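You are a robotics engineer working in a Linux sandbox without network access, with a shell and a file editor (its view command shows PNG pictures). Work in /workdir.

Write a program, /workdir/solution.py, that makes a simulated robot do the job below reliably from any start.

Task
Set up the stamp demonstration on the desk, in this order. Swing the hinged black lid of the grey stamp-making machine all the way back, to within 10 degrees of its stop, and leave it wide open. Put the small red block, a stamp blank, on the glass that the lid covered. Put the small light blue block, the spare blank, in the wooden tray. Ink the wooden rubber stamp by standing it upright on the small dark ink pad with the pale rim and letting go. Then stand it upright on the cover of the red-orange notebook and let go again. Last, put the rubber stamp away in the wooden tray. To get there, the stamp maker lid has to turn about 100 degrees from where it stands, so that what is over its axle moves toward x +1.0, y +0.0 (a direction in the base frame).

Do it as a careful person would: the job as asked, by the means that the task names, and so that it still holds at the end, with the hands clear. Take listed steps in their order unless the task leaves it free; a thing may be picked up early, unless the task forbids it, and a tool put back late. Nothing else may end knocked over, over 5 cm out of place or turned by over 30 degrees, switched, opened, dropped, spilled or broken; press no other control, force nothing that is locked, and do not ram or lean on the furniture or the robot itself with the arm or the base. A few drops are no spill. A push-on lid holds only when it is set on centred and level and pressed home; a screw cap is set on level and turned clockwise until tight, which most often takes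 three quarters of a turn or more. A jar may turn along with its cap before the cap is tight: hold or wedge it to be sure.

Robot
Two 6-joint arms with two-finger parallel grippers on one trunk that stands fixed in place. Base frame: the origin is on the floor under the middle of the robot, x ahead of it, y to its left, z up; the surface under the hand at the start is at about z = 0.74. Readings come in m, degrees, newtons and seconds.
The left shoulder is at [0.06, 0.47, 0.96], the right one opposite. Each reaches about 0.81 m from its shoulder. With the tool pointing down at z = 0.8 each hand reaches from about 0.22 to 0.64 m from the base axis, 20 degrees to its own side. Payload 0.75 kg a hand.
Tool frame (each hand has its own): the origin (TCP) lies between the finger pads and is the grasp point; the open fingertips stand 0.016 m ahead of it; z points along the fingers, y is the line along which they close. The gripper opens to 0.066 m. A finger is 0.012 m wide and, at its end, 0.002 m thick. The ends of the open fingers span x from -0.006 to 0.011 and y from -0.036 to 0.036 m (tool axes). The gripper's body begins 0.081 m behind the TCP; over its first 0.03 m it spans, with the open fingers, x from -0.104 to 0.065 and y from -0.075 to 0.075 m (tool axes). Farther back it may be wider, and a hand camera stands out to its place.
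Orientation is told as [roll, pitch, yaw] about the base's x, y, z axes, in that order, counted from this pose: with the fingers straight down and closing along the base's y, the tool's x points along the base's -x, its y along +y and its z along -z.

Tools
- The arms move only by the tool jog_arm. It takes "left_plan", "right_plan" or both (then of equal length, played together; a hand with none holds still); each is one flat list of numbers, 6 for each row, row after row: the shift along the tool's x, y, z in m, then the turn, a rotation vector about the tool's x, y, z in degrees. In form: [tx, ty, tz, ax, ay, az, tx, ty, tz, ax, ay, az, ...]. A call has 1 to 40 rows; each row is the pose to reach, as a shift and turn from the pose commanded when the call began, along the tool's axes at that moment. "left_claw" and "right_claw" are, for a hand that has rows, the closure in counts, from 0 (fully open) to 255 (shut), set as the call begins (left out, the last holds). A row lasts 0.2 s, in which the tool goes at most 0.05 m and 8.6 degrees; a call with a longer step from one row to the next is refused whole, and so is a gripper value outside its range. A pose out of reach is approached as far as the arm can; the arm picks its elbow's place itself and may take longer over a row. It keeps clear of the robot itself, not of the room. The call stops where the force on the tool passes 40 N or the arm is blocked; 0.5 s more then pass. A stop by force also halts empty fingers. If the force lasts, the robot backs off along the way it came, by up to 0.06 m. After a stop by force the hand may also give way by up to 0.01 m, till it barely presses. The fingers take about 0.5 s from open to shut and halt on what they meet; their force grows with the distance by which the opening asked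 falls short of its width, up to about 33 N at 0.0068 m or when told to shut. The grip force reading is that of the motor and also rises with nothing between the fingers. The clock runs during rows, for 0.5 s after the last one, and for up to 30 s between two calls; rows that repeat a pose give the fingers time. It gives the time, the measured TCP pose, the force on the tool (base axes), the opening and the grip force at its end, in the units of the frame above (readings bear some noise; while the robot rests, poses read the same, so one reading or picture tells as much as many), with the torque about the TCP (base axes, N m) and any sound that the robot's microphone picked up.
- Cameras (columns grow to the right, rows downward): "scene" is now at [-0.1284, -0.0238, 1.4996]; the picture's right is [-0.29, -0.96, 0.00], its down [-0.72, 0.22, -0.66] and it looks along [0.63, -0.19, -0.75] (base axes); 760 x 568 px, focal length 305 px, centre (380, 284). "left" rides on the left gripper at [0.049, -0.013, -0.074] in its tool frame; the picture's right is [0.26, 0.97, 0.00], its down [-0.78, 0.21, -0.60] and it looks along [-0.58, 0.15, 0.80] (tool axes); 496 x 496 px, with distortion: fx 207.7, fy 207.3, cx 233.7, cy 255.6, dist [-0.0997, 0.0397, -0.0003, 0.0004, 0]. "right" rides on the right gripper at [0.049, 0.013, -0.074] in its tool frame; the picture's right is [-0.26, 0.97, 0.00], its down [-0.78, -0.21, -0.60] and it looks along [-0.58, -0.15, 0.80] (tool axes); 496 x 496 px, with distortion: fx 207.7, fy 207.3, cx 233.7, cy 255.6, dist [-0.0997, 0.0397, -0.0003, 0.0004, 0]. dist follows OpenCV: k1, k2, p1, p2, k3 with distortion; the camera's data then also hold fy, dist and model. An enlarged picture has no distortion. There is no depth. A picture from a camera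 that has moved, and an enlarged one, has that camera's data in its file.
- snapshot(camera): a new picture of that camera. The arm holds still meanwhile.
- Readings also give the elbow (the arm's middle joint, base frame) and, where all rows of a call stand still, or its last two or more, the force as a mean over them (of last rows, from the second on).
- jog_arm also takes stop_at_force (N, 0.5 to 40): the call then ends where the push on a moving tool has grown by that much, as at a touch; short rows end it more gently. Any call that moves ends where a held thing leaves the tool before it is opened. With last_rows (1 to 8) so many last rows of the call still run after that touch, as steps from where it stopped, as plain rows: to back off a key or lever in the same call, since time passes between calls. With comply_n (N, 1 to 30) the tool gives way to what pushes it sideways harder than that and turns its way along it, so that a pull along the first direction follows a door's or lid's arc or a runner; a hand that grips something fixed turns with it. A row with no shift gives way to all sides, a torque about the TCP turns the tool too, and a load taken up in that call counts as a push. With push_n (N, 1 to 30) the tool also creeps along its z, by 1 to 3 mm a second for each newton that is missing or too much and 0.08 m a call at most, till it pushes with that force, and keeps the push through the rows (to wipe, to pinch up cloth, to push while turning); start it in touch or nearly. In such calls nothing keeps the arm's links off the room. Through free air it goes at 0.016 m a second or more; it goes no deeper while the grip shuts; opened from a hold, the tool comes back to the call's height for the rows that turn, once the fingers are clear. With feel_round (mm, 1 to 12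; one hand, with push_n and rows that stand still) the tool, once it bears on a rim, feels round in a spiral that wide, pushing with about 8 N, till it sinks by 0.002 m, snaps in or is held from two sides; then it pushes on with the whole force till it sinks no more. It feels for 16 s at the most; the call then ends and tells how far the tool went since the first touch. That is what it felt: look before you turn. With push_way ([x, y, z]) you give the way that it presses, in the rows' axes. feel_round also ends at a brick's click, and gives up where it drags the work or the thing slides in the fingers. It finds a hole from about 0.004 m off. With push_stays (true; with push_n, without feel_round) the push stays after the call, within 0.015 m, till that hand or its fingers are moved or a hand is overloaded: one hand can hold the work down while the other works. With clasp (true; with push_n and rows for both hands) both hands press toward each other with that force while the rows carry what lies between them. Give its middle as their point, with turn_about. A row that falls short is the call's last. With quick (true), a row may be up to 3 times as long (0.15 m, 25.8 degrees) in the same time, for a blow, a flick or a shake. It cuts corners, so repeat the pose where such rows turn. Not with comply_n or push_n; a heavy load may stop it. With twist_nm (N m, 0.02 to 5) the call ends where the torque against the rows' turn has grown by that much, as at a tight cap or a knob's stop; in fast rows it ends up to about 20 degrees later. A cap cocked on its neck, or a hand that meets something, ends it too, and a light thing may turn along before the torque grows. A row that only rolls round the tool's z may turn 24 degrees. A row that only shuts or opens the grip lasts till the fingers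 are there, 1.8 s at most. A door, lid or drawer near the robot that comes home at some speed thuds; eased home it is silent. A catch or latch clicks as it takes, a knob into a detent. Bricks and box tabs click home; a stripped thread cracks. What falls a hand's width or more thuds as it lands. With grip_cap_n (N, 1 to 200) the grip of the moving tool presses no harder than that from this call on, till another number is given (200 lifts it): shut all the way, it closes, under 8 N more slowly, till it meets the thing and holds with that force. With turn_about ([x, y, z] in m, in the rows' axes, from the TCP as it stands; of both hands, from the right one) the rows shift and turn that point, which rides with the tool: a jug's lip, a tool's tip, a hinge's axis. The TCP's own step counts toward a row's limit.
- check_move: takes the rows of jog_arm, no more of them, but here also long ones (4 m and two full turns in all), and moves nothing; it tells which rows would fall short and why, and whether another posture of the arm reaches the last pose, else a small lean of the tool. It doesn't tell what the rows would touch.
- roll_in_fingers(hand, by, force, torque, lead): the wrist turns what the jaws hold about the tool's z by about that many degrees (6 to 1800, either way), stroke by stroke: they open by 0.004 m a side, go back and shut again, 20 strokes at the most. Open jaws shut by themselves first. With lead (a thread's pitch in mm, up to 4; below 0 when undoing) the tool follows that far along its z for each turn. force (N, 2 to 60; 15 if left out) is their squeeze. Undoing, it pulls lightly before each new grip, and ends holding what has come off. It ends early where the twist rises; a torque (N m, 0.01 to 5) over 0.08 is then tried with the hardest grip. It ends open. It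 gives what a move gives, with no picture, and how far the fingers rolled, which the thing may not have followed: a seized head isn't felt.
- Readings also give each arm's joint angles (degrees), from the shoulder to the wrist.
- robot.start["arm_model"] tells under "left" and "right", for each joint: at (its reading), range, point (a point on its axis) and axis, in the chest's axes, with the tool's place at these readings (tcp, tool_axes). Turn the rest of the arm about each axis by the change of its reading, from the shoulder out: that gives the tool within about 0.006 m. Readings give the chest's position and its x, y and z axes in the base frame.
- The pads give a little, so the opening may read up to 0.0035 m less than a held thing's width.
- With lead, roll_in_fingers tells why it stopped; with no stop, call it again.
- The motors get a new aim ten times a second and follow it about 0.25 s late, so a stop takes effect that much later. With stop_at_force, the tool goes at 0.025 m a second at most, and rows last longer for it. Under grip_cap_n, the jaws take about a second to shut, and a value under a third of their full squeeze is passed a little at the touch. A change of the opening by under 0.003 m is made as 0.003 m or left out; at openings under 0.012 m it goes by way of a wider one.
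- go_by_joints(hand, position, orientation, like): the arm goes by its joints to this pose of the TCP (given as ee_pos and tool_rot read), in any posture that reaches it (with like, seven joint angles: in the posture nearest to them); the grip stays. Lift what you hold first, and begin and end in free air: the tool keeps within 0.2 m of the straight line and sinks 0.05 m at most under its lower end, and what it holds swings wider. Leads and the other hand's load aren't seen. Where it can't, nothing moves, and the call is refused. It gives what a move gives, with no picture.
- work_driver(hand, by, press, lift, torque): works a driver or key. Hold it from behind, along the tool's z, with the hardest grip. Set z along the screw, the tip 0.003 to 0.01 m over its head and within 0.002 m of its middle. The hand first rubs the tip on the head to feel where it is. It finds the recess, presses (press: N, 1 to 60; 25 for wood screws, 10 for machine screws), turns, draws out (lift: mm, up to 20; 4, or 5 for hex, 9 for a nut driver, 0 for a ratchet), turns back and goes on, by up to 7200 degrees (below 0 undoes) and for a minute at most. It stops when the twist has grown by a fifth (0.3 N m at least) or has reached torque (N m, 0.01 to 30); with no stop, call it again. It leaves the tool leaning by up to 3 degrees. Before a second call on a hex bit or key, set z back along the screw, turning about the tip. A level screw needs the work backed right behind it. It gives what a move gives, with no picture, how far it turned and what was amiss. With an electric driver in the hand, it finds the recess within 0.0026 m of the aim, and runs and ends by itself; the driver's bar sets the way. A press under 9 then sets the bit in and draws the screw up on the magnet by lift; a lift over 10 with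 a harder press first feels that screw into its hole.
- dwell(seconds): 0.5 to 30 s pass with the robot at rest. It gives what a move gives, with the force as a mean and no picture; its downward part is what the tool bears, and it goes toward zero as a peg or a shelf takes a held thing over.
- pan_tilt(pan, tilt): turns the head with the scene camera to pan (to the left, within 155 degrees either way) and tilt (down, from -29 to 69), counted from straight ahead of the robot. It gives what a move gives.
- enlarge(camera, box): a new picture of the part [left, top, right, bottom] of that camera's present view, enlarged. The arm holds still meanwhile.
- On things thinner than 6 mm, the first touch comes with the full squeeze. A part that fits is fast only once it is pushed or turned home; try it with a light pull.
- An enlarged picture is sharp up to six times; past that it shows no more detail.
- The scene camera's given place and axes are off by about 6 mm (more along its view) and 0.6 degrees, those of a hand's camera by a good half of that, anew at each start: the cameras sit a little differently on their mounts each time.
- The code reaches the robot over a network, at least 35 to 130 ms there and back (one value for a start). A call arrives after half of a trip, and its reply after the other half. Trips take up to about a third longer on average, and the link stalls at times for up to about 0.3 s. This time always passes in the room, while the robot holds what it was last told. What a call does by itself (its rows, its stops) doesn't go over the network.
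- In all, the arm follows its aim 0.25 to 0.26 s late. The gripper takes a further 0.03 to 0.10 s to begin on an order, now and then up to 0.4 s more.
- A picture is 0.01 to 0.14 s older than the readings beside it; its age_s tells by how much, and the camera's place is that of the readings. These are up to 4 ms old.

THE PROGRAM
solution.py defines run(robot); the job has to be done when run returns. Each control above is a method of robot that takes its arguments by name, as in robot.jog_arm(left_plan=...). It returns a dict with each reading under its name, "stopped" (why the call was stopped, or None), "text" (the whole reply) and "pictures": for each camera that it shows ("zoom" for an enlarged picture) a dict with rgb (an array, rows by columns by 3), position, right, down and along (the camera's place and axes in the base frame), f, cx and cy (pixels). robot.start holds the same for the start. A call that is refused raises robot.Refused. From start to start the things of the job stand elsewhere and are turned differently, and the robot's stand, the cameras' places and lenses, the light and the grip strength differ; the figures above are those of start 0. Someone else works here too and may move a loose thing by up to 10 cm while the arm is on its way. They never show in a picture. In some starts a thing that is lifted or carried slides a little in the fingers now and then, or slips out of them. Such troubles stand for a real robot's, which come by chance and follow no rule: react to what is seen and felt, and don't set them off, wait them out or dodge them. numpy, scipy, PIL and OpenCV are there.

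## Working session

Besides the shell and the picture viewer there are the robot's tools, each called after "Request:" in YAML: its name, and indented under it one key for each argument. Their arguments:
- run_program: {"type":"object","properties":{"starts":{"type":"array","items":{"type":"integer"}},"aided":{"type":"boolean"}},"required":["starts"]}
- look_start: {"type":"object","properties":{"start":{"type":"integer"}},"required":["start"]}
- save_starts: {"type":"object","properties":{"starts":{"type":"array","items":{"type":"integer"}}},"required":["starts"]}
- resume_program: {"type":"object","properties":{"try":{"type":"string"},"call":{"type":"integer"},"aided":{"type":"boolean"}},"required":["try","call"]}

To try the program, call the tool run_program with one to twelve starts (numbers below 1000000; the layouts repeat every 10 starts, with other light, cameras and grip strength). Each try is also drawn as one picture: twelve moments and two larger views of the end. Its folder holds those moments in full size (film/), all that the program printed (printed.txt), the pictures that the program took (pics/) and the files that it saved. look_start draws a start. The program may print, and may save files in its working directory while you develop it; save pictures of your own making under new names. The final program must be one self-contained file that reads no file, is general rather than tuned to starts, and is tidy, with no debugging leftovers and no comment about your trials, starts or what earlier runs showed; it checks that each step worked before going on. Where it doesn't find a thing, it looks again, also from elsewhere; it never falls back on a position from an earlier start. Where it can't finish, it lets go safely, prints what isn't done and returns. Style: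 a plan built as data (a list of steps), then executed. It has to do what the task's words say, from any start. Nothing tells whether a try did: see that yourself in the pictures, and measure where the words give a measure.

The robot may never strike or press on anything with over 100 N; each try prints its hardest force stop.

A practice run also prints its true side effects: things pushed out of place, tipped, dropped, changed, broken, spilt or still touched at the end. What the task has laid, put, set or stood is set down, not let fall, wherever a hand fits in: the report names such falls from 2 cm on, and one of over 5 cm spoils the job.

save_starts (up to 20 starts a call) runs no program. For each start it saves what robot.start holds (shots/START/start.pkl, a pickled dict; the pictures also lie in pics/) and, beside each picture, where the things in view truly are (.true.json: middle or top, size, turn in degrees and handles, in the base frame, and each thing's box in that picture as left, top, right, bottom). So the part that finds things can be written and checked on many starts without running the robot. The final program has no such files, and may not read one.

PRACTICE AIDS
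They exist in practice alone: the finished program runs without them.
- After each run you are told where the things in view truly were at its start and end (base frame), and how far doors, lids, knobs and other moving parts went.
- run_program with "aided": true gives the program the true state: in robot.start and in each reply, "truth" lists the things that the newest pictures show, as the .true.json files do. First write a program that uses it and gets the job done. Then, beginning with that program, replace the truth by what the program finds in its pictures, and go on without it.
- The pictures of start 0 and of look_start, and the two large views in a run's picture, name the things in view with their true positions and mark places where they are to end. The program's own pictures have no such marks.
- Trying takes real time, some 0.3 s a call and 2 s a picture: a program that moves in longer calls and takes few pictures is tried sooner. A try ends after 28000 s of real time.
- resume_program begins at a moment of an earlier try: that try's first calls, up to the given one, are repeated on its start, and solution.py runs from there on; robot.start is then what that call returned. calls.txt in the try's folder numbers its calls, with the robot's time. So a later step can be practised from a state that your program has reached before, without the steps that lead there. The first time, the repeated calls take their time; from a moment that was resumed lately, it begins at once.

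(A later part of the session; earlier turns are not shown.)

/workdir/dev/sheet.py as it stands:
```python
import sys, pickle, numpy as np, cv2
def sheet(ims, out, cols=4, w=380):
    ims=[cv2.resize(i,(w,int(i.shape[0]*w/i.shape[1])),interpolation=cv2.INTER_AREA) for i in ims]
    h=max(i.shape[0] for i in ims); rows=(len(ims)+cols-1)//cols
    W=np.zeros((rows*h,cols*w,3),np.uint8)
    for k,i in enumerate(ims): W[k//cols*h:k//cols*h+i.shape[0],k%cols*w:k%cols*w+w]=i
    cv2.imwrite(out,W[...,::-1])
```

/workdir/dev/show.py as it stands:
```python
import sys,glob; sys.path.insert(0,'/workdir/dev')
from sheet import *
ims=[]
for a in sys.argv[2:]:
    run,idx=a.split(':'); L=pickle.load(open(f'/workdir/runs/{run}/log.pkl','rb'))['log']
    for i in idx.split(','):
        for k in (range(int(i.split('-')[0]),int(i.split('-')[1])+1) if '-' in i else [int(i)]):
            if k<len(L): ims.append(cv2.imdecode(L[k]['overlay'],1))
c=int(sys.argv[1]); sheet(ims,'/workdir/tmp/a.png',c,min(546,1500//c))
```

```bash
cd /workdir; grep -n "met something" -B32 -A12 runs/022_start445/log.txt | cut -c1-200; echo ======; grep -n "RELEASE" runs/022_start449/log.txt | tail -1
```

```text
448-         rubber stamp: true [0.345, -0.077, 0.785] yaw 42.0 tilt 2 foot 0.748 err [-1.   6.9  0.2] 1 tilt~1
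449-RELEASE rubber h1/1 t2
450-      l t=414.2 n=4 p=[ 0.344 -0.072  0.803] lag=[2.9 0.4 3.3] 0.5 gap=0.066 q=[-62.  57.  47.  -1.  65.   1.] 
451-      l t=417.0 n=11 p=[ 0.342 -0.066  0.864] lag=[ -0.    4.2 -36.5] 3.7 gap=0.066 q=[-62.  54.  41.  -1.  77.   1.] 
452-  [87] left ('rubber stamp',) 0.9s note:1.00/0.8/1 stam:0.91/0.5/1 rubb:0.90/1.0/2 ink *:-
453-         notebook: true [0.338, -0.095, 0.744] yaw 132.0 tilt 0 foot 0.74 err [-0.7  5.3 -0.9] 0 tilt~1
454-         rubber stamp: true [0.345, -0.076, 0.785] yaw 42.0 tilt 0 foot 0.748 err [-0.3  4.6 -1.3] 0 tilt~0
455-  [88] scene ('rubber stamp', 'notebook') 1.2s note:0.99/0.9/1 tray:0.98/0.4/0 stam:0.92/0.2/1 rubb:0.80/0.7/2 blue:0.77/0.5/0 ink :0.90/0.5/2/c0.79 ink *:-
456-         notebook: true [0.338, -0.095, 0.744] yaw 132.0 tilt 0 foot 0.74 err [-0.3  5.2 -0.9] 0 tilt~1
457-         rubber stamp: true [0.345, -0.076, 0.785] yaw 42.0 tilt 0 foot 0.748 err [ 0.6  4.9 -1.1] 1 tilt~0
458-         blue blank: true [0.477, 0.115, 0.764] yaw -72.0 tilt 0 foot 0.745 err [-6.8  6.3 -2.1] 0 tilt~1
459-         tray: true [0.515, 0.129, 0.752] yaw -163.0 tilt 0 foot 0.74 err [-3.5  7.4  1.1] 1 tilt~0
460-         ink pad: true [0.229, 0.09, 0.747] yaw 101.0 tilt 0 foot 0.74 err [-1.5  5.2 -2.4] 1 tilt~4
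461-done: put the rubber stamp on the notebook
462-  [89] scene ('tray',) 1.1s note:1.00/0.5/0 tray:0.84/0.4/0 rubb:0.76/0.7/0 blue:0.73/0.5/1 ink *:-
463-         notebook: true [0.338, -0.095, 0.744] yaw 132.0 tilt 0 foot 0.74 err [-0.3  5.1 -1. ] 0 tilt~1
464-         rubber stamp: true [0.345, -0.076, 0.785] yaw 42.0 tilt 0 foot 0.748 err [ 0.7  4.9 -1. ] 0 tilt~0
465-         blue blank: true [0.477, 0.115, 0.764] yaw -72.0 tilt 0 foot 0.745 err [-7.2  6.3 -2.3] -0 tilt~1
466-         tray: true [0.515, 0.129, 0.752] yaw -163.0 tilt 0 foot 0.74 err [-3.5  7.4  1. ] 1 tilt~0
467-  [90] scene ('rubber stamp',) 1.2s note:0.99/0.9/0 tray:0.98/0.4/0 stam:0.94/0.2/1 rubb:0.74/0.7/0 blue:0.72/0.5/0 ink :0.99/0.5/1/c0.80 ink *:-
468-         notebook: true [0.338, -0.095, 0.744] yaw 132.0 tilt 0 foot 0.74 err [-0.1  5.1 -1.1] 0 tilt~1
469-         rubber stamp: true [0.345, -0.076, 0.785] yaw 42.0 tilt 0 foot 0.748 err [ 0.8  5.  -1. ] 0 tilt~0
470-         blue blank: true [0.477, 0.115, 0.764] yaw -72.0 tilt 0 foot 0.745 err [-7.   6.3 -2.4] -0 tilt~2
471-         tray: true [0.515, 0.129, 0.752] yaw -163.0 tilt 0 foot 0.74 err [-3.4  7.5  1. ] 1 tilt~0
472-         ink pad: true [0.229, 0.09, 0.747] yaw 101.0 tilt 0 foot 0.74 err [-1.4  5.3 -2.8] 1 tilt~4
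473-   way rubber stamp direct 0.6758177734990765 left [np.float64(0.17691356920935358), np.float64(0.11627398340192527)]
474-      l t=423.1 n=2 p=[ 0.344 -0.066  0.868] lag=[  1.1   3.5 -33. ] 3.4 gap=0.066 q=[-62.  54.  40.  -1.  77.   1.] 
475-      l t=424.1 n=2 p=[ 0.342 -0.062  0.849] lag=[  1.5   6.1 -32.3] 3.2 gap=0.066 q=[-62.  53.  45.   0.  73.   0.] 
476-  [91] left ('rubber stamp',) 0.9s note:1.00/0.8/0 stam:0.92/0.5/1 rubb:0.86/1.0/1 ink *:-
477-         notebook: true [0.338, -0.095, 0.744] yaw 132.0 tilt 0 foot 0.74 err [-0.1  5.2 -1.1] 0 tilt~1
478-         rubber stamp: true [0.345, -0.076, 0.785] yaw 42.0 tilt 0 foot 0.748 err [ 0.4  5.  -0.9] 1 tilt~1
479-      l t=426.3 n=3 p=[ 0.344 -0.07   0.868] lag=[  1.2   5.5 -31.2] 3.4 gap=0.066 q=[-62.  51.  46.   0.  71.  -0.] 
480:put the rubber stamp in the tray: the hand met something on its way to the rubber stamp
481-  [92] scene ('tray',) 1.2s note:1.00/0.5/0 tray:0.95/0.4/0 red :0.99/0.3/0 rubb:0.86/0.7/0 blue:0.75/0.5/0 ink *:-
482-         notebook: true [0.338, -0.095, 0.744] yaw 132.0 tilt 0 foot 0.74 err [-0.1  5.1 -1.3] 0 tilt~1
483-         red blank: true [0.577, -0.081, 0.851] yaw -179.0 tilt 0 foot 0.832 err [-1.8  8.7  1.4] 0 tilt~1
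484-         rubber stamp: true [0.345, -0.076, 0.785] yaw 42.0 tilt 0 foot 0.748 err [ 0.4  4.9 -0.9] 0 tilt~1
485-         blue blank: true [0.477, 0.115, 0.764] yaw -72.0 tilt 0 foot 0.745 err [-6.9  6.5 -2.7] -0 tilt~2
486-         tray: true [0.515, 0.129, 0.752] yaw -163.0 tilt 0 foot 0.74 err [-3.4  7.6  0.9] 1 tilt~0
487-  [93] scene ('rubber stamp',) 1.2s note:1.00/0.9/0 tray:0.92/0.4/0 stam:0.90/0.3/0 rubb:0.83/0.8/0 blue:0.85/0.5/1 ink :0.97/0.5/1/c0.80 ink *:-
488-         notebook: true [0.338, -0.095, 0.744] yaw 132.0 tilt 0 foot 0.74 err [ 0.   5.1 -1.3] 0 tilt~1
489-         rubber stamp: true [0.345, -0.076, 0.785] yaw 42.0 tilt 0 foot 0.748 err [ 0.5  5.  -0.9] 0 tilt~1
490-         blue blank: true [0.477, 0.115, 0.764] yaw -72.0 tilt 0 foot 0.745 err [-6.5  6.6 -2.8] -0 tilt~2
491-         tray: true [0.515, 0.129, 0.752] yaw -163.0 tilt 0 foot 0.74 err [-3.4  7.5  0.9] 1 tilt~0
492-         ink pad: true [0.229, 0.09, 0.747] yaw 101.0 tilt 0 foot 0.74 err [-1.2  5.4 -3.1] 1 tilt~4
======
460:RELEASE rubber h-1/2 t11
```

```bash
cd /workdir; n=$(grep -n "RELEASE" runs/022_start449/log.txt | tail -1 | cut -d: -f1); sed -n "$((n-62)),$((n+6))p" runs/022_start449/log.txt | grep -v "^         \(tray\|note\|ink\|red\|blue\)" | cut -c1-175
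```

```text
  [83] left ('rubber stamp',) 0.1s note:1.00/0.5/0 rubb:0.99/0.6/0
         rubber stamp: true [0.284, -0.077, 0.786] yaw -175.0 tilt 3 foot 0.748 err [-3.3 -0.7 -0.7] 0 tilt~2
RELEASE rubber h1/2 t3
      l t=311.3 n=4 p=[ 0.281 -0.076  0.801] lag=[ 2.6  2.8 -3.3] 1.1 gap=0.0658 q=[-67.  51.  59.  -3.  59.   4.] 
      l t=314.1 n=11 p=[ 0.279 -0.07   0.87 ] lag=[ -1.8   4.6 -32.3] 3.4 gap=0.0658 q=[-67.  46.  56.  -3.  69.   3.] 
  [84] left ('rubber stamp',) 0.2s note:1.00/0.9/0 stam:0.95/0.4/2 rubb:0.97/1.0/1
         rubber stamp: true [0.283, -0.078, 0.785] yaw -175.0 tilt 0 foot 0.748 err [-3.9 -1.2 -1.4] 0 tilt~0
  [85] scene ('notebook', 'rubber stamp') 0.2s note:0.98/0.8/0 rubb:0.74/0.7/1 ink :0.86/0.9/0/c0.83
         rubber stamp: true [0.283, -0.078, 0.785] yaw -175.0 tilt 0 foot 0.748 err [-3.2 -1.1 -1.3] 0 tilt~0
done: put the rubber stamp on the notebook
  [86] scene ('tray',) 0.1s ink :0.89/1.0/0/c0.84 tray*:-
      l t=321.0 n=28 p=[0.32  0.468 1.1  ] lag=[ 4.5 -3.  -4.7] 0.7 gap=0.0658 q=[ -0. -19. 102.   0.  97.  -0.] 
  [87] scene ('tray',) 0.2s tray:0.94/0.9/1 stam:0.88/0.5/0 red :0.98/0.5/0 rubb:1.00/0.3/1 blue:0.83/1.0/0 ink :0.89/1.0/0/c0.84
  [88] scene ('rubber stamp',) 0.3s note:1.00/0.9/0 tray:0.93/0.4/0 stam:0.95/0.6/1 rubb:0.85/1.0/0 blue:0.81/0.3/16 ink :0.90/0.9/0/c0.84
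         rubber stamp: true [0.283, -0.078, 0.785] yaw -175.0 tilt 0 foot 0.748 err [-3.2 -1.2 -1.2] 0 tilt~1
   way rubber stamp direct 0.7138639676343017 left [np.float64(0.1805359368491718), np.float64(0.12379114080227778)]
      l t=323.1 n=2 p=[0.319 0.468 1.099] lag=[ 4.  -2.9 -5. ] 0.7 gap=0.0658 q=[ -1. -19. 102.   0.  97.  -0.] 
      l t=329.5 n=29 p=[ 0.279 -0.071  0.862] lag=[ 1.   5.1 -5.6] 1.4 gap=0.0658 q=[-68.  47.  55.   1.  69.   2.] 
  [89] left ('rubber stamp',) 0.1s note:1.00/0.8/0 stam:0.99/0.4/1 rubb:0.96/1.0/1
         rubber stamp: true [0.283, -0.078, 0.785] yaw -175.0 tilt 0 foot 0.748 err [-3.5 -1.  -1.1] 0 tilt~1
      l t=331.0 n=3 p=[ 0.278 -0.079  0.852] lag=[1.7 0.2 0.4] 1.0 gap=0.0658 q=[-68.  48.  56.   0.  66.   2.] 
  [90] left ('rubber stamp',) 0.1s note:1.00/0.9/0 stam:0.98/0.3/1 rubb:0.94/1.0/1
         rubber stamp: true [0.283, -0.078, 0.785] yaw -175.0 tilt 0 foot 0.748 err [-3.8 -0.9 -1.1] 0 tilt~1
      l t=332.6 n=4 p=[ 0.279 -0.076  0.826] lag=[1.  0.7 0.1] 1.0 gap=0.0658 q=[-68.  49.  59.   0.  62.   2.] 
  [91] left ('rubber stamp',) 0.1s note:1.00/0.7/0 stam:0.92/0.6/1 rubb:0.91/1.0/0
         rubber stamp: true [0.283, -0.078, 0.785] yaw -175.0 tilt 0 foot 0.748 err [-3.9 -0.9 -1. ] 0 tilt~1
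      l t=334.1 n=3 p=[ 0.28  -0.077  0.804] lag=[ 2.3  2.7 -1.7] 1.1 gap=0.0658 q=[-68.  51.  59.   0.  59.   2.] 
  [92] left ('rubber stamp',) 0.1s note:0.90/0.6/0 stam:0.89/0.5/2 rubb:0.86/1.0/1
         rubber stamp: true [0.283, -0.078, 0.785] yaw -175.0 tilt 0 foot 0.748 err [-3.9 -0.9 -1. ] 0 tilt~1
      l t=335.7 n=2 p=[ 0.279 -0.078  0.803] lag=[ 1.9  2.5 -1.9] 1.1 gap=0.0246 q=[-68.  51.  59.   0.  59.   1.] 
  [93] left ('rubber stamp',) 0.1s note:1.00/0.5/2 stam:1.00/0.2/2 rubb:0.99/0.6/0
         rubber stamp: true [0.283, -0.077, 0.785] yaw -175.0 tilt 0 foot 0.748 err [-4.  -1.4 -1. ] 0 tilt~1
      l t=338.0 n=7 p=[ 0.276 -0.072  0.83 ] lag=[ -1.2   8.7 -34.1] 3.5 gap=0.0248 q=[-68.  48.  58.  -0.  64.   2.] 
  [94] left ('rubber stamp',) 0.1s note:1.00/0.5/1 rubb:0.99/0.6/0
         rubber stamp: true [0.28, -0.072, 0.812] yaw -175.0 tilt 0 foot 0.775 err [-3.5 -1.5 -0.9] -0 tilt~1
   way rubber stamp direct 0.5328438028291187 left [0]
      l t=346.4 n=37 p=[0.512 0.122 0.845] lag=[0.6 0.3 0.9] 0.4 gap=0.0246 q=[-40.  48.  56.   7.  71. -53.] 
  [95] left ('rubber stamp', 'tray') 0.3s tray:0.98/0.7/1 rubb:0.58/0.6/0 rubb~:0.84/0.6/1 blue:0.72/0.6/2
         rubber stamp: true [0.515, 0.124, 0.825] yaw -91.0 tilt 2 foot 0.787 err [-4.7 -2.1  1.6] 1 tilt~7
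      l t=347.9 n=3 p=[0.513 0.119 0.828] lag=[-1.4  0.4 -3.2] 0.6 gap=0.0246 q=[-38.  55.  46.   0.  79. -45.] 
  [96] left ('rubber stamp', 'tray') 0.1s tray:1.00/0.6/0 rubb:0.75/0.6/0 blue:0.76/0.6/1
         rubber stamp: true [0.515, 0.121, 0.809] yaw -96.0 tilt 9 foot 0.769 err [-4.1 -2.9  2.1] 2 tilt~1
      l t=349.4 n=3 p=[0.516 0.119 0.817] lag=[ 0.2 -0.8  1.6] 0.6 gap=0.0246 q=[-38.  55.  47.   0.  77. -46.] 
  [97] left ('rubber stamp', 'tray') 0.2s tray:0.98/0.6/0 rubb:0.68/0.6/0 blue:0.75/0.5/0
         rubber stamp: true [0.518, 0.12, 0.798] yaw -95.0 tilt 9 foot 0.758 err [-4.6 -2.4  2.5] 1 tilt~0
      l t=350.8 n=3 p=[0.516 0.12  0.804] lag=[1.2 0.1 2.3] 0.4 gap=0.0246 q=[-38.  56.  48.   0.  76. -46.] 
      l t=351.8 n=2 p=[0.516 0.12  0.804] lag=[ 1.5 -0.   6.3] 0.5 gap=0.0246 q=[-38.  56.  48.   0.  76. -46.] 
      down 0.1 left 4.3
      l t=352.8 n=2 p=[0.517 0.118 0.802] lag=[ 2.3 -2.4  8.7] 0.9 gap=0.0246 q=[-38.  56.  48.   0.  75. -46.] 
      down 1.7 left 2.6
      l t=353.8 n=2 p=[0.517 0.118 0.802] lag=[ 2.9 -2.6 12.6] 1.0 gap=0.0246 q=[-38.  56.  48.   0.  75. -46.] 
      down 0.1 left 2.5
      l t=354.8 n=2 p=[0.519 0.118 0.801] lag=[ 4.6 -2.8 16.4] 1.5 gap=0.0244 q=[-38.  56.  48.   0.  74. -46.] 
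      down 0.2 left 2.3
  [98] left ('rubber stamp',) 0.1s tray:0.98/0.6/0 rubb:0.69/0.6/1 blue:0.70/0.5/1
         rubber stamp: true [0.52, 0.12, 0.784] yaw -94.0 tilt 11 foot 0.744 err [-2.6 -2.9  0.9] 0 tilt~1
RELEASE rubber h-1/2 t11
      l t=356.6 n=4 p=[0.515 0.121 0.784] lag=[ 1.   0.6 -0.6] 0.4 gap=0.0656 q=[-37.  58.  49.   0.  74. -46.] 
      l t=359.4 n=11 p=[0.513 0.123 0.855] lag=[ -3.9   3.9 -28.7] 3.2 gap=0.0656 q=[-38.  54.  43.   0.  85. -45.] 
  [99] left ('rubber stamp',) 0.1s tray:0.97/0.8/1 rubb:0.86/1.0/6 blue:0.77/0.8/1
         rubber stamp: true [0.513, 0.12, 0.782] yaw -94.0 tilt 0 foot 0.745 err [-3.4 -1.2  0.5] 1 tilt~0
  [100] scene ('tray', 'rubber stamp') 0.2s note:1.00/0.2/1 tray:0.96/0.9/1 stam:0.90/0.6/0 red :0.99/1.0/0 rubb:0.77/1.0/2 blue:0.82/1.0/5 ink :0.93/1.0/0/c0.86
         rubber stamp: true [0.513, 0.12, 0.782] yaw -94.0 tilt 0 foot 0.745 err [-4.  -1.2  0.4] 1 tilt~1
```

```bash
cd /workdir; grep -n "force\|block" runs/022_start445/log.txt | cut -c1-260; n=$(grep -n "force" runs/022_start445/log.txt | head -1 | cut -d: -f1); sed -n "$((n-22)),$((n+8))p" runs/022_start445/log.txt | grep -v "^         \(tray\|note\|red\|blue\)" | cut -c1-175; grep -c SHORT runs/022*/log.txt
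```

```text
49:      r t=48.2 n=32 p=[ 0.486 -0.071  0.908] lag=[-140.9   -4.9 -149.4] 10.7 gap=0.0076 q=[ 58.  35.  93. -91.  49.  32.] stopped in row 8 (right hand): the force on the tool passed its limit at 40 N (the readings are from after the stop); the commanded pos
      l t=21.5 n=20 p=[0.32  0.47  1.103] lag=[ 3.8  0.  -1.9] 0.5 gap=0.066 q=[  0. -18. 101.  -0.  97.   0.] 
      r t=26.3 n=21 p=[ 0.331 -0.1    0.956] lag=[ 0.4 -1.4  1.7] 0.3 gap=0.066 q=[54. 22. 80. -0. 79. 30.] 
  [6] right () 1.4s note:1.00/1.0/5 tray:0.99/0.3/3 stam:0.96/0.7/1 rubb:0.95/0.9/1 ink :0.58/0.9/1/c0.48 blue*:- ink *:-
         rubber stamp: true [0.426, -0.341, 0.777] yaw -152.0 tilt 0 foot 0.74 err [ 6.2 11.6  0.2] 2 tilt~1
         ink pad: true [0.229, 0.086, 0.747] yaw 102.0 tilt 0 foot 0.74 err [-1.5  8.1 -0.4] 1 tilt~0
      r t=31.2 n=14 p=[ 0.438 -0.329  0.969] lag=[-0.6  2.1 -7.4] 1.2 gap=0.066 q=[20. 10. 94.  1. 75. -0.] 
  [7] right () 1.1s note:0.89/0.5/3 red :1.00/1.0/1 rubb:0.99/1.0/1 blue:0.88/1.0/0 ink *:-
         rubber stamp: true [0.426, -0.341, 0.777] yaw -152.0 tilt 0 foot 0.74 err [ 4.3 10.6  0.2] 2 tilt~0
done: find the things
   stroke right [24, 0, 16, 10]
      r t=34.0 n=2 p=[ 0.435 -0.327  0.97 ] lag=[-0.8  1.7 -7.4] 1.2 gap=0.034 q=[20. 10. 94.  1. 76. -0.] 
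      r t=39.1 n=22 p=[ 0.436 -0.069  0.888] lag=[ 1.1 -0.3  5.9] 0.8 gap=0.034 q=[ 64.  35.  98. -88.  54.  36.] 
  [8] right () 1.1s stam:0.84/0.4/4 ink *:-
      r t=41.4 n=4 p=[ 0.46  -0.071  0.88 ] lag=[-1.  -1.3  2.8] 0.1 gap=0.034 q=[ 61.  37.  95. -89.  52.  34.] 
  [9] right () 2.2s stam:0.83/0.3/2 ink *:-
      r t=43.6 n=3 p=[ 0.482 -0.07   0.869] lag=[-0.4 -1.8  1.9] 0.6 gap=0.034 q=[ 59.  40.  91. -91.  51.  35.] 
      r t=46.0 n=2 p=[ 0.487 -0.07   0.871] lag=[ 4.  -1.5  4.1] 0.5 gap=0.0076 q=[ 58.  40.  91. -92.  51.  35.] 
      r t=48.2 n=32 p=[ 0.486 -0.071  0.908] lag=[-140.9   -4.9 -149.4] 10.7 gap=0.0076 q=[ 58.  35.  93. -91.  49.  32.] stopped in row 8 (right hand): the force on the tool 
      r t=49.3 n=2 p=[ 0.486 -0.072  0.908] lag=[-0.4 -0.9 -0.6] 0.4 gap=0.0216 q=[ 58.  35.  93. -91.  50.  32.] 
      r t=51.7 n=9 p=[ 0.413 -0.073  0.931] lag=[  2.1   1.9 -14.4] 1.1 gap=0.0216 q=[ 66.  27. 102. -87.  56.  33.] 
      r t=58.5 n=31 p=[ 0.317 -0.471  1.098] lag=[-0.3 -0.8 -7.6] 0.7 gap=0.0216 q=[ -1. -20. 103.   1.  96.  -1.] 
  [10] scene () 1.5s tray:1.00/0.6/0 stam:0.64/0.8/0 red :0.97/1.0/0 rubb:0.99/0.2/0 blue:0.96/1.0/0 ink *:-
         rubber stamp: true [0.426, -0.341, 0.777] yaw -152.0 tilt 0 foot 0.74 err [2.6 9.5 0.1] 2 tilt~1
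runs/022_start440/log.txt:0
runs/022_start441/log.txt:0
runs/022_start442/log.txt:0
runs/022_start443/log.txt:0
runs/022_start444/log.txt:0
runs/022_start445/log.txt:0
runs/022_start446/log.txt:0
runs/022_start447/log.txt:0
runs/022_start448/log.txt:0
runs/022_start449/log.txt:0
```

```bash
cd /workdir; sed -n 49p runs/022_start445/log.txt | cut -c100-600; sed -n 50,100p runs/022_start445/log.txt | grep -v "^         " | cut -c1-170; grep -h "stopped in row" runs/01[3-8]*/log.txt | cut -c1-200; for d in runs/022*; do grep -A9 "stroke" $d/log.txt | grep "n=3[0-9]" | head -1 | cut -c1-130; done
```

```text
.  93. -91.  49.  32.] stopped in row 8 (right hand): the force on the tool passed its limit at 40 N (the readings are from after the stop); the commanded pose is now the measured one
      r t=49.3 n=2 p=[ 0.486 -0.072  0.908] lag=[-0.4 -0.9 -0.6] 0.4 gap=0.0216 q=[ 58.  35.  93. -91.  50.  32.] 
      r t=51.7 n=9 p=[ 0.413 -0.073  0.931] lag=[  2.1   1.9 -14.4] 1.1 gap=0.0216 q=[ 66.  27. 102. -87.  56.  33.] 
      r t=58.5 n=31 p=[ 0.317 -0.471  1.098] lag=[-0.3 -0.8 -7.6] 0.7 gap=0.0216 q=[ -1. -20. 103.   1.  96.  -1.] 
  [10] scene () 1.5s tray:1.00/0.6/0 stam:0.64/0.8/0 red :0.97/1.0/0 rubb:0.99/0.2/0 blue:0.96/1.0/0 ink *:-
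lid scores [0.22 0.69 0.2  0.09 0.06 0.12 0.21 0.09 0.07 0.08 0.06] [0.08 0.08 0.07 0.07 0.07 0.07 0.08 0.08 0.08 0.08 0.07 0.07 0.07 0.07 0.06 0.06 0.06 0.06 0.06 0.05 0
   stroke right [24, 0, 16, 10]
      r t=61.6 n=2 p=[ 0.316 -0.471  1.098] lag=[-1.1 -0.7 -7.4] 0.9 gap=0.0336 q=[ -1. -20. 103.   1.  96.  -1.] 
      r t=68.4 n=31 p=[ 0.432 -0.067  0.917] lag=[-0.7  2.2  4.4] 1.0 gap=0.0336 q=[ 65.  31.  97. -85.  55.  31.] 
  [11] right () 1.6s stam:0.94/0.3/1 ink *:-
      r t=70.8 n=4 p=[ 0.459 -0.073  0.91 ] lag=[-2.5 -1.1  0.4] 0.8 gap=0.0336 q=[ 61.  33.  95. -87.  53.  30.] 
      r t=71.8 n=2 p=[ 0.459 -0.071  0.912] lag=[ 0.1 -2.8 -0.5] 0.6 gap=0.0336 q=[ 61.  33.  95. -87.  52.  30.] 
  [12] right () 2.7s stam:0.84/0.2/1 ink *:-
      r t=74.2 n=4 p=[ 0.479 -0.069  0.902] lag=[-2.7 -0.   1.1] 0.3 gap=0.0336 q=[ 59.  36.  91. -87.  51.  30.] 
      r t=76.3 n=2 p=[ 0.48  -0.068  0.902] lag=[-1.8  1.   1.1] 0.5 gap=0.0098 q=[ 59.  36.  91. -87.  51.  30.] 
      r t=83.3 n=32 p=[ 0.625 -0.07   1.063] lag=[-2.9 -1.5  2.2] 0.8 gap=0.007 q=[ 44.  37.  62. -74.  33.  -6.] 
      r t=84.3 n=2 p=[ 0.626 -0.07   1.062] lag=[-2.  -1.   1.3] 0.4 gap=0.022 q=[ 44.  37.  62. -74.  33.  -6.] 
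      r t=86.9 n=10 p=[ 0.551 -0.084  1.078] lag=[  2.6   1.7 -18.6] 1.6 gap=0.022 q=[ 49.  23.  82. -82.  37.   6.] 
      r t=94.1 n=33 p=[ 0.317 -0.472  1.097] lag=[ 0.7 -2.2 -6.1] 0.8 gap=0.022 q=[ -1. -19. 103.   1.  96.  -1.] 
  [13] scene () 1.3s tray:1.00/0.6/0 stam:0.89/0.8/1 red :0.99/1.0/1 rubb:0.99/0.2/0 blue:0.92/1.0/0 ink *:-
lid scores [0.1  0.08 0.1  0.13 0.2  0.25 0.27 0.34 0.5  0.46 0.33] [0.49 0.48 0.5  0.49 0.47 0.47 0.46 0.44 0.4  0.38 0.37 0.36 0.35 0.39 0.43 0.39 0.33 0.33 0.35 0.34 0
   stroke right [8, 0, 16, 10]
      r t=97.0 n=2 p=[ 0.316 -0.472  1.097] lag=[-0.2 -2.  -6.2] 0.8 gap=0.0 q=[ -1. -19. 103.   1.  96.  -1.] 
      r t=104.7 n=35 p=[ 0.523 -0.065  0.989] lag=[-1.4  2.5  1.9] 0.7 gap=0.0 q=[  57.   35.   85. -101.   57.   31.] 
  [14] right () 0.8s stam:0.66/0.2/1 ink *:-
      r t=107.7 n=8 p=[ 0.599 -0.072  0.982] lag=[-3.9 -1.2 -2.3] 0.5 gap=0.0 q=[  49.   44.   71. -101.   49.   25.] 
      r t=108.7 n=2 p=[ 0.601 -0.068  0.985] lag=[-1.7 -1.9 -3.3] 0.5 gap=0.0 q=[  49.   44.   70. -100.   49.   25.] 
  [15] right () 0.9s ink *:-
      r t=111.1 n=4 p=[ 0.623 -0.069  0.983] lag=[-3.2 -1.2 -1.7] 0.2 gap=0.0 q=[  47.   47.   64. -100.   47.   22.] 
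      r t=114.7 n=15 p=[ 0.653 -0.067  0.984] lag=[ -3.9   3.3 -20.6] 1.6 gap=0.0 q=[ 42.  46.  60. -87.  29.   9.] 
      r t=117.7 n=12 p=[ 0.541 -0.089  1.012] lag=[  1.6   2.4 -17.2] 1.5 gap=0.0 q=[ 50.  26.  91. -99.  37.  26.] 
      r t=124.9 n=33 p=[ 0.318 -0.47   1.096] lag=[ 1.3  0.3 -6.5] 0.8 gap=0.0 q=[ -1. -19. 103.   1.  96.  -0.] 
  [16] scene () 1.2s tray:1.00/0.6/0 stam:0.89/0.8/1 red :0.98/1.0/0 rubb:0.99/0.2/0 blue:0.93/1.0/0 ink *:-
lid scores [0.1  0.08 0.09 0.13 0.2  0.25 0.26 0.29 0.45 0.41 0.5 ] [0.32 0.32 0.32 0.34 0.34 0.39 0.41 0.43 0.47 0.49 0.5  0.62 0.72 0.7  0.52 0.51 0.5  0.5  0.49 0.47 0
done: swing the stamp maker's lid all the way back
  [17] scene ('stamp maker',) 1.9s note:1.00/0.5/0 tray:0.97/0.8/0 stam:0.90/1.0/1 red :0.95/1.0/0 blue:0.96/0.5/0 ink *:-
      r t=190.5 n=40 p=[ 0.6   -0.41   0.896] lag=[ 161.5 -149.    -7.7] 100.7 gap=0.0 q=[ 17.  26.  98. -57.  36. -91.] stopped in row 8 (right hand): the held thing left the tool; the commanded pose
      r t=285.5 n=4 p=[ 0.403 -0.424  0.757] lag=[-2.   2.4  7.8] 1.1 gap=0.0593 q=[  0.  26. 121.  22.  37.  71.] stopped in row 1 (right hand): the force on the tool passed its limit at 47 N (the re
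      r t=46.6 n=32 p=[ 0.629 -0.127  1.062] lag=[-4.5  2.2  1.4] 0.4 gap=0.0063 q=[ 38.  30.  69. -55.  31. -22.] 
      r t=56.6 n=32 p=[ 0.572 -0.09   1.063] lag=[-1.5 -2.1  3.2] 0.6 gap=0.0066 q=[ 47.  26.  80. -84.  36.   7.] 
      r t=46.1 n=32 p=[ 0.619 -0.068  1.063] lag=[-4.3 -0.3  3.4] 0.2 gap=0.0065 q=[ 44.  36.  63. -74.  33.  -6.] 
      r t=55.2 n=32 p=[ 0.578 -0.079  1.063] lag=[-1.2 -3.7  2.5] 0.7 gap=0.0065 q=[ 47.  28.  76. -82.  36.   5.] 
      r t=44.3 n=32 p=[ 0.619 -0.127  1.062] lag=[-1.8  2.6  1.3] 0.2 gap=0.0065 q=[ 40.  28.  78. -84.  28.   5.] 
      r t=48.2 n=32 p=[ 0.486 -0.071  0.908] lag=[-140.9   -4.9 -149.4] 10.7 gap=0.0076 q=[ 58.  35.  93. -91.  49.  32.] stopped 
      r t=50.9 n=32 p=[ 0.631 -0.134  1.061] lag=[-3.4  1.7  0.2] 0.4 gap=0.0065 q=[ 39.  29.  75. -82.  28.   3.] 
      r t=58.0 n=32 p=[ 0.619 -0.118  1.056] lag=[-5.7  4.9 -5.3] 1.2 gap=0.0065 q=[ 40.  29.  76. -82.  28.   3.] 
      r t=49.2 n=32 p=[ 0.617 -0.135  1.06 ] lag=[-4.  -0.7 -0. ] 0.5 gap=0.0065 q=[ 39.  27.  79. -84.  28.   5.] 
      r t=47.2 n=32 p=[ 0.572 -0.081  1.062] lag=[-2.4 -0.7  2.7] 0.3 gap=0.0064 q=[ 48.  27.  78. -83.  36.   6.] 
```

```bash
cd /workdir; python3 dev/show.py 2 022_start445:8,9,10,11; ls runs/022_start445/film
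```

```text
00_0s.png
01_31s.png
02_52s.png
03_83s.png
04_111s.png
05_147s.png
06_172s.png
07_227s.png
08_268s.png
09_336s.png
10_401s.png
11_482s.png
```

View /workdir/tmp/a.png

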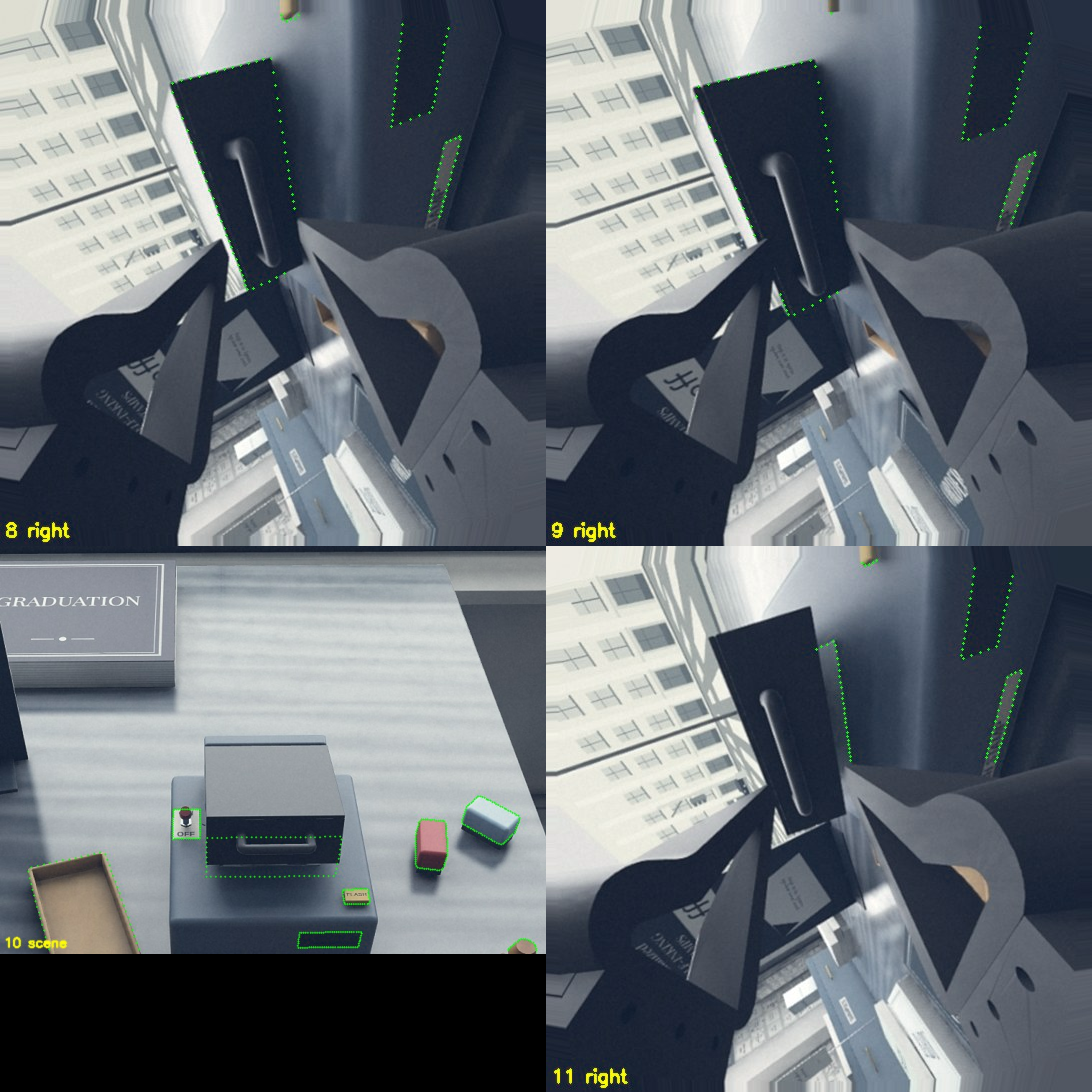

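```bash
cd /workdir; grep -n "DROP\|^put\|^done" runs/018_start435/log.txt | cut -c1-130 | head -20; n=$(grep -n "DROP" runs/018_start435/log.txt | tail -1 | cut -d: -f1); sed -n "$n,$((n+22))p" runs/018_start435/log.txt | cut -c1-170; grep -n "DROP\|^put\|^done" runs/018_start436/log.txt | cut -c1-130 | head -20;  n=$(grep -n "DROP" runs/018_start436/log.txt | tail -1 | cut -d: -f1); sed -n "$n,$((n+16))p" runs/018_start436/log.txt | cut -c1-170
```

```text
20:done: find the things
57:done: swing the stamp maker's lid all the way back
120:done: put the red blank on the glass
244:done: put the blue blank in the tray
274:DROP rubber stamp [ 0.44 -0.23  0.88]
277:put the rubber stamp on the ink pad: the rubber stamp slipped out of the fingers
342:done: put the rubber stamp on the ink pad
402:done: put the rubber stamp on the notebook
434:DROP rubber stamp [0.52 0.13 0.9 ]
437:put the rubber stamp in the tray: the rubber stamp slipped out of the fingers
493:put the rubber stamp in the tray: the rubber stamp is not to be seen
531:put the rubber stamp in the tray: the rubber stamp is not to be seen
576:put the rubber stamp in the tray: no arm can take the rubber stamp there
618:put the rubber stamp in the tray: the rubber stamp is not to be seen
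656:put the rubber stamp in the tray: the rubber stamp is not to be seen
694:put the rubber stamp in the tray: the rubber stamp is not to be seen
732:put the rubber stamp in the tray: the rubber stamp is not to be seen
770:put the rubber stamp in the tray: the rubber stamp is not to be seen
808:put the rubber stamp in the tray: the rubber stamp is not to be seen
810:done: empty the hands and take them away
DROP rubber stamp [0.52 0.13 0.9 ]
      SOUND heard thud
      l t=437.4 n=1 p=[0.518 0.113 0.955] lag=[-0.4  0.4 -4. ] 0.5 gap=0.0 q=[-38.  45.  40.  -1.  87.  55.] 
put the rubber stamp in the tray: the rubber stamp slipped out of the fingers
  [103] scene ('tray',) 2.0s note:1.00/0.5/1 tray:0.85/1.0/0 stam:0.89/0.7/1 red :0.94/0.6/0 blue:0.71/1.0/0 rubb*:-
         red blank: true [0.58, -0.081, 0.851] yaw 180.0 tilt 0 foot 0.832 err [-0.7  5.2  0.7] 0 tilt~0
         tray: true [0.516, 0.128, 0.752] yaw -162.0 tilt 0 foot 0.74 err [-3.3  5.   0.1] 0 tilt~1
         blue blank: true [0.477, 0.116, 0.764] yaw -73.0 tilt 0 foot 0.745 err [-1.3  4.9 -2. ] -0 tilt~1
  [104] scene ('rubber stamp',) 2.2s note:1.00/0.5/0 tray:0.83/1.0/0 stam:0.90/0.7/1 red :0.96/1.0/0 blue:0.68/1.0/0 rubb*:-
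         red blank: true [0.58, -0.081, 0.851] yaw 180.0 tilt 0 foot 0.832 err [-0.8  5.2  0.3] 0 tilt~1
         tray: true [0.516, 0.128, 0.752] yaw -162.0 tilt 0 foot 0.74 err [-3.5  5.   0.3] 0 tilt~1
         blue blank: true [0.477, 0.116, 0.764] yaw -73.0 tilt 0 foot 0.745 err [-1.2  5.  -2.3] -0 tilt~1
      l t=447.6 n=27 p=[0.321 0.471 1.102] lag=[ 4.9 -0.1 -2.2] 0.8 gap=0.0 q=[  0. -18. 101.  -0.  97.   0.] 
  [105] scene ('rubber stamp',) 2.0s note:1.00/0.5/0 tray:0.84/1.0/0 stam:0.90/0.7/1 red :0.94/1.0/0 blue:0.69/1.0/0 rubb*:-
         red blank: true [0.58, -0.081, 0.851] yaw 180.0 tilt 0 foot 0.832 err [-0.9  5.2  0.4] 0 tilt~1
         tray: true [0.516, 0.128, 0.752] yaw -162.0 tilt 0 foot 0.74 err [-3.8  4.9  0.4] 0 tilt~1
         blue blank: true [0.477, 0.116, 0.764] yaw -73.0 tilt 0 foot 0.745 err [-1.   5.  -2.5] -0 tilt~1
      l t=453.9 n=18 p=[0.52  0.202 0.952] lag=[-0.9  4.5 -1.6] 0.5 gap=0.0 q=[-30.  23.  80.   0.  57.  -0.] 
  [106] left ('rubber stamp',) 1.8s tray:0.83/0.7/3 stam:0.85/0.6/2 red :0.92/1.0/0 blue:0.78/1.0/7 rubb*:-
         tray: true [0.516, 0.128, 0.752] yaw -162.0 tilt 0 foot 0.74 err [-3.4  4.6  1.1] 0 tilt~1
      l t=458.7 n=11 p=[0.358 0.099 0.957] lag=[-0.7  1.8 -0.6] 0.7 gap=0.0 q=[-51.  25.  74.   0.  82.  -0.] 
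  [107] left ('rubber stamp',) 1.4s note:0.86/0.7/0 tray:0.76/0.5/1 blue:0.57/0.5/2 ink :0.67/0.8/0/c0.50 rubb*:-
         tray: true [0.516, 0.128, 0.752] yaw -162.0 tilt 0 foot 0.74 err [-3.2  5.1  1.2] 0 tilt~1
32:done: find the things
64:done: swing the stamp maker's lid all the way back
115:done: put the red blank on the glass
223:done: put the blue blank in the tray
277:done: put the rubber stamp on the ink pad
305:DROP rubber stamp [ 0.32 -0.18  0.83]
307:put the rubber stamp on the notebook: the rubber stamp slipped out of the fingers
392:DROP rubber stamp [ 0.27 -0.36  0.8 ]
394:put the rubber stamp on the notebook: the rubber stamp slipped out of the fingers
432:put the rubber stamp on the notebook: the rubber stamp is not to be seen
470:put the rubber stamp on the notebook: the rubber stamp is not to be seen
502:put the rubber stamp on the notebook: no arm can take the rubber stamp there
512:put the rubber stamp on the notebook: no arm can take the rubber stamp there
522:put the rubber stamp on the notebook: no arm can take the rubber stamp there
532:put the rubber stamp on the notebook: no arm can take the rubber stamp there
542:put the rubber stamp on the notebook: no arm can take the rubber stamp there
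544:done: empty the hands and take them away
DROP rubber stamp [ 0.27 -0.36  0.8 ]
      r t=344.1 n=1 p=[ 0.265 -0.333  0.856] lag=[-0.3  0.9  1. ] 0.8 gap=0.0 q=[  14.    7.  132.   27.   64. -126.] 
put the rubber stamp on the notebook: the rubber stamp slipped out of the fingers
  [101] scene ('notebook',) 0.7s note:0.92/0.7/1 stam:0.99/0.5/1 ink :0.84/1.0/0/c0.79 rubb*:-
         notebook: true [0.274, -0.268, 0.744] yaw -68.0 tilt 0 foot 0.74 err [-1.3  1.7 -0.5] -0 tilt~1
  [102] scene ('rubber stamp',) 1.0s note:0.92/0.7/1 stam:0.95/0.4/0 rubb*:-
      r t=351.8 n=27 p=[ 0.32  -0.469  1.098] lag=[ 2.6  1.9 -7.4] 1.7 gap=0.0 q=[ -0. -18. 102.   1.  97.  -0.] 
  [103] scene ('rubber stamp',) 0.8s note:0.82/0.7/0 stam:0.95/0.4/1 rubb*:-
      r t=355.3 n=11 p=[ 0.271 -0.269  0.95 ] lag=[1.6 1.3 5.4] 0.6 gap=0.0 q=[ 44.  -8. 121.  -0.  68.  25.] 
  [104] right ('rubber stamp',) 1.5s note:1.00/0.9/1 ink :0.60/1.0/0/c0.46 rubb*:-
      r t=358.5 n=7 p=[ 0.439 -0.331  0.968] lag=[-1.2 -0.1  2.7] 0.5 gap=0.0 q=[20. 11. 94.  0. 76. -0.] 
  [105] right ('rubber stamp',) 0.5s note:1.00/0.3/0 stam:0.86/0.8/1 red :0.30/1.0/0 ink :0.76/0.7/0/c0.55 rubb*:-
      r t=362.2 n=13 p=[ 0.321 -0.469  1.1  ] lag=[ 4.4  1.7 -3.4] 0.8 gap=0.0 q=[ -0. -18. 101.   1.  97.   0.] 
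  [106] scene ('rubber stamp',) 1.0s note:0.96/0.7/1 stam:0.95/0.5/1 rubb*:-
  [107] scene ('rubber stamp',) 1.5s note:0.87/0.5/0 tray:0.79/0.8/0 stam:0.96/0.7/1 blue:0.68/1.0/1 ink :0.89/1.0/0/c0.80 rubb*:-
  [108] scene ('rubber stamp',) 1.4s tray:0.70/0.7/0 blue:0.69/1.0/1 rubb*:-
  [109] scene ('rubber stamp',) 0.1s stam:0.95/0.6/1 red :1.00/1.0/0 rubb*:-
```

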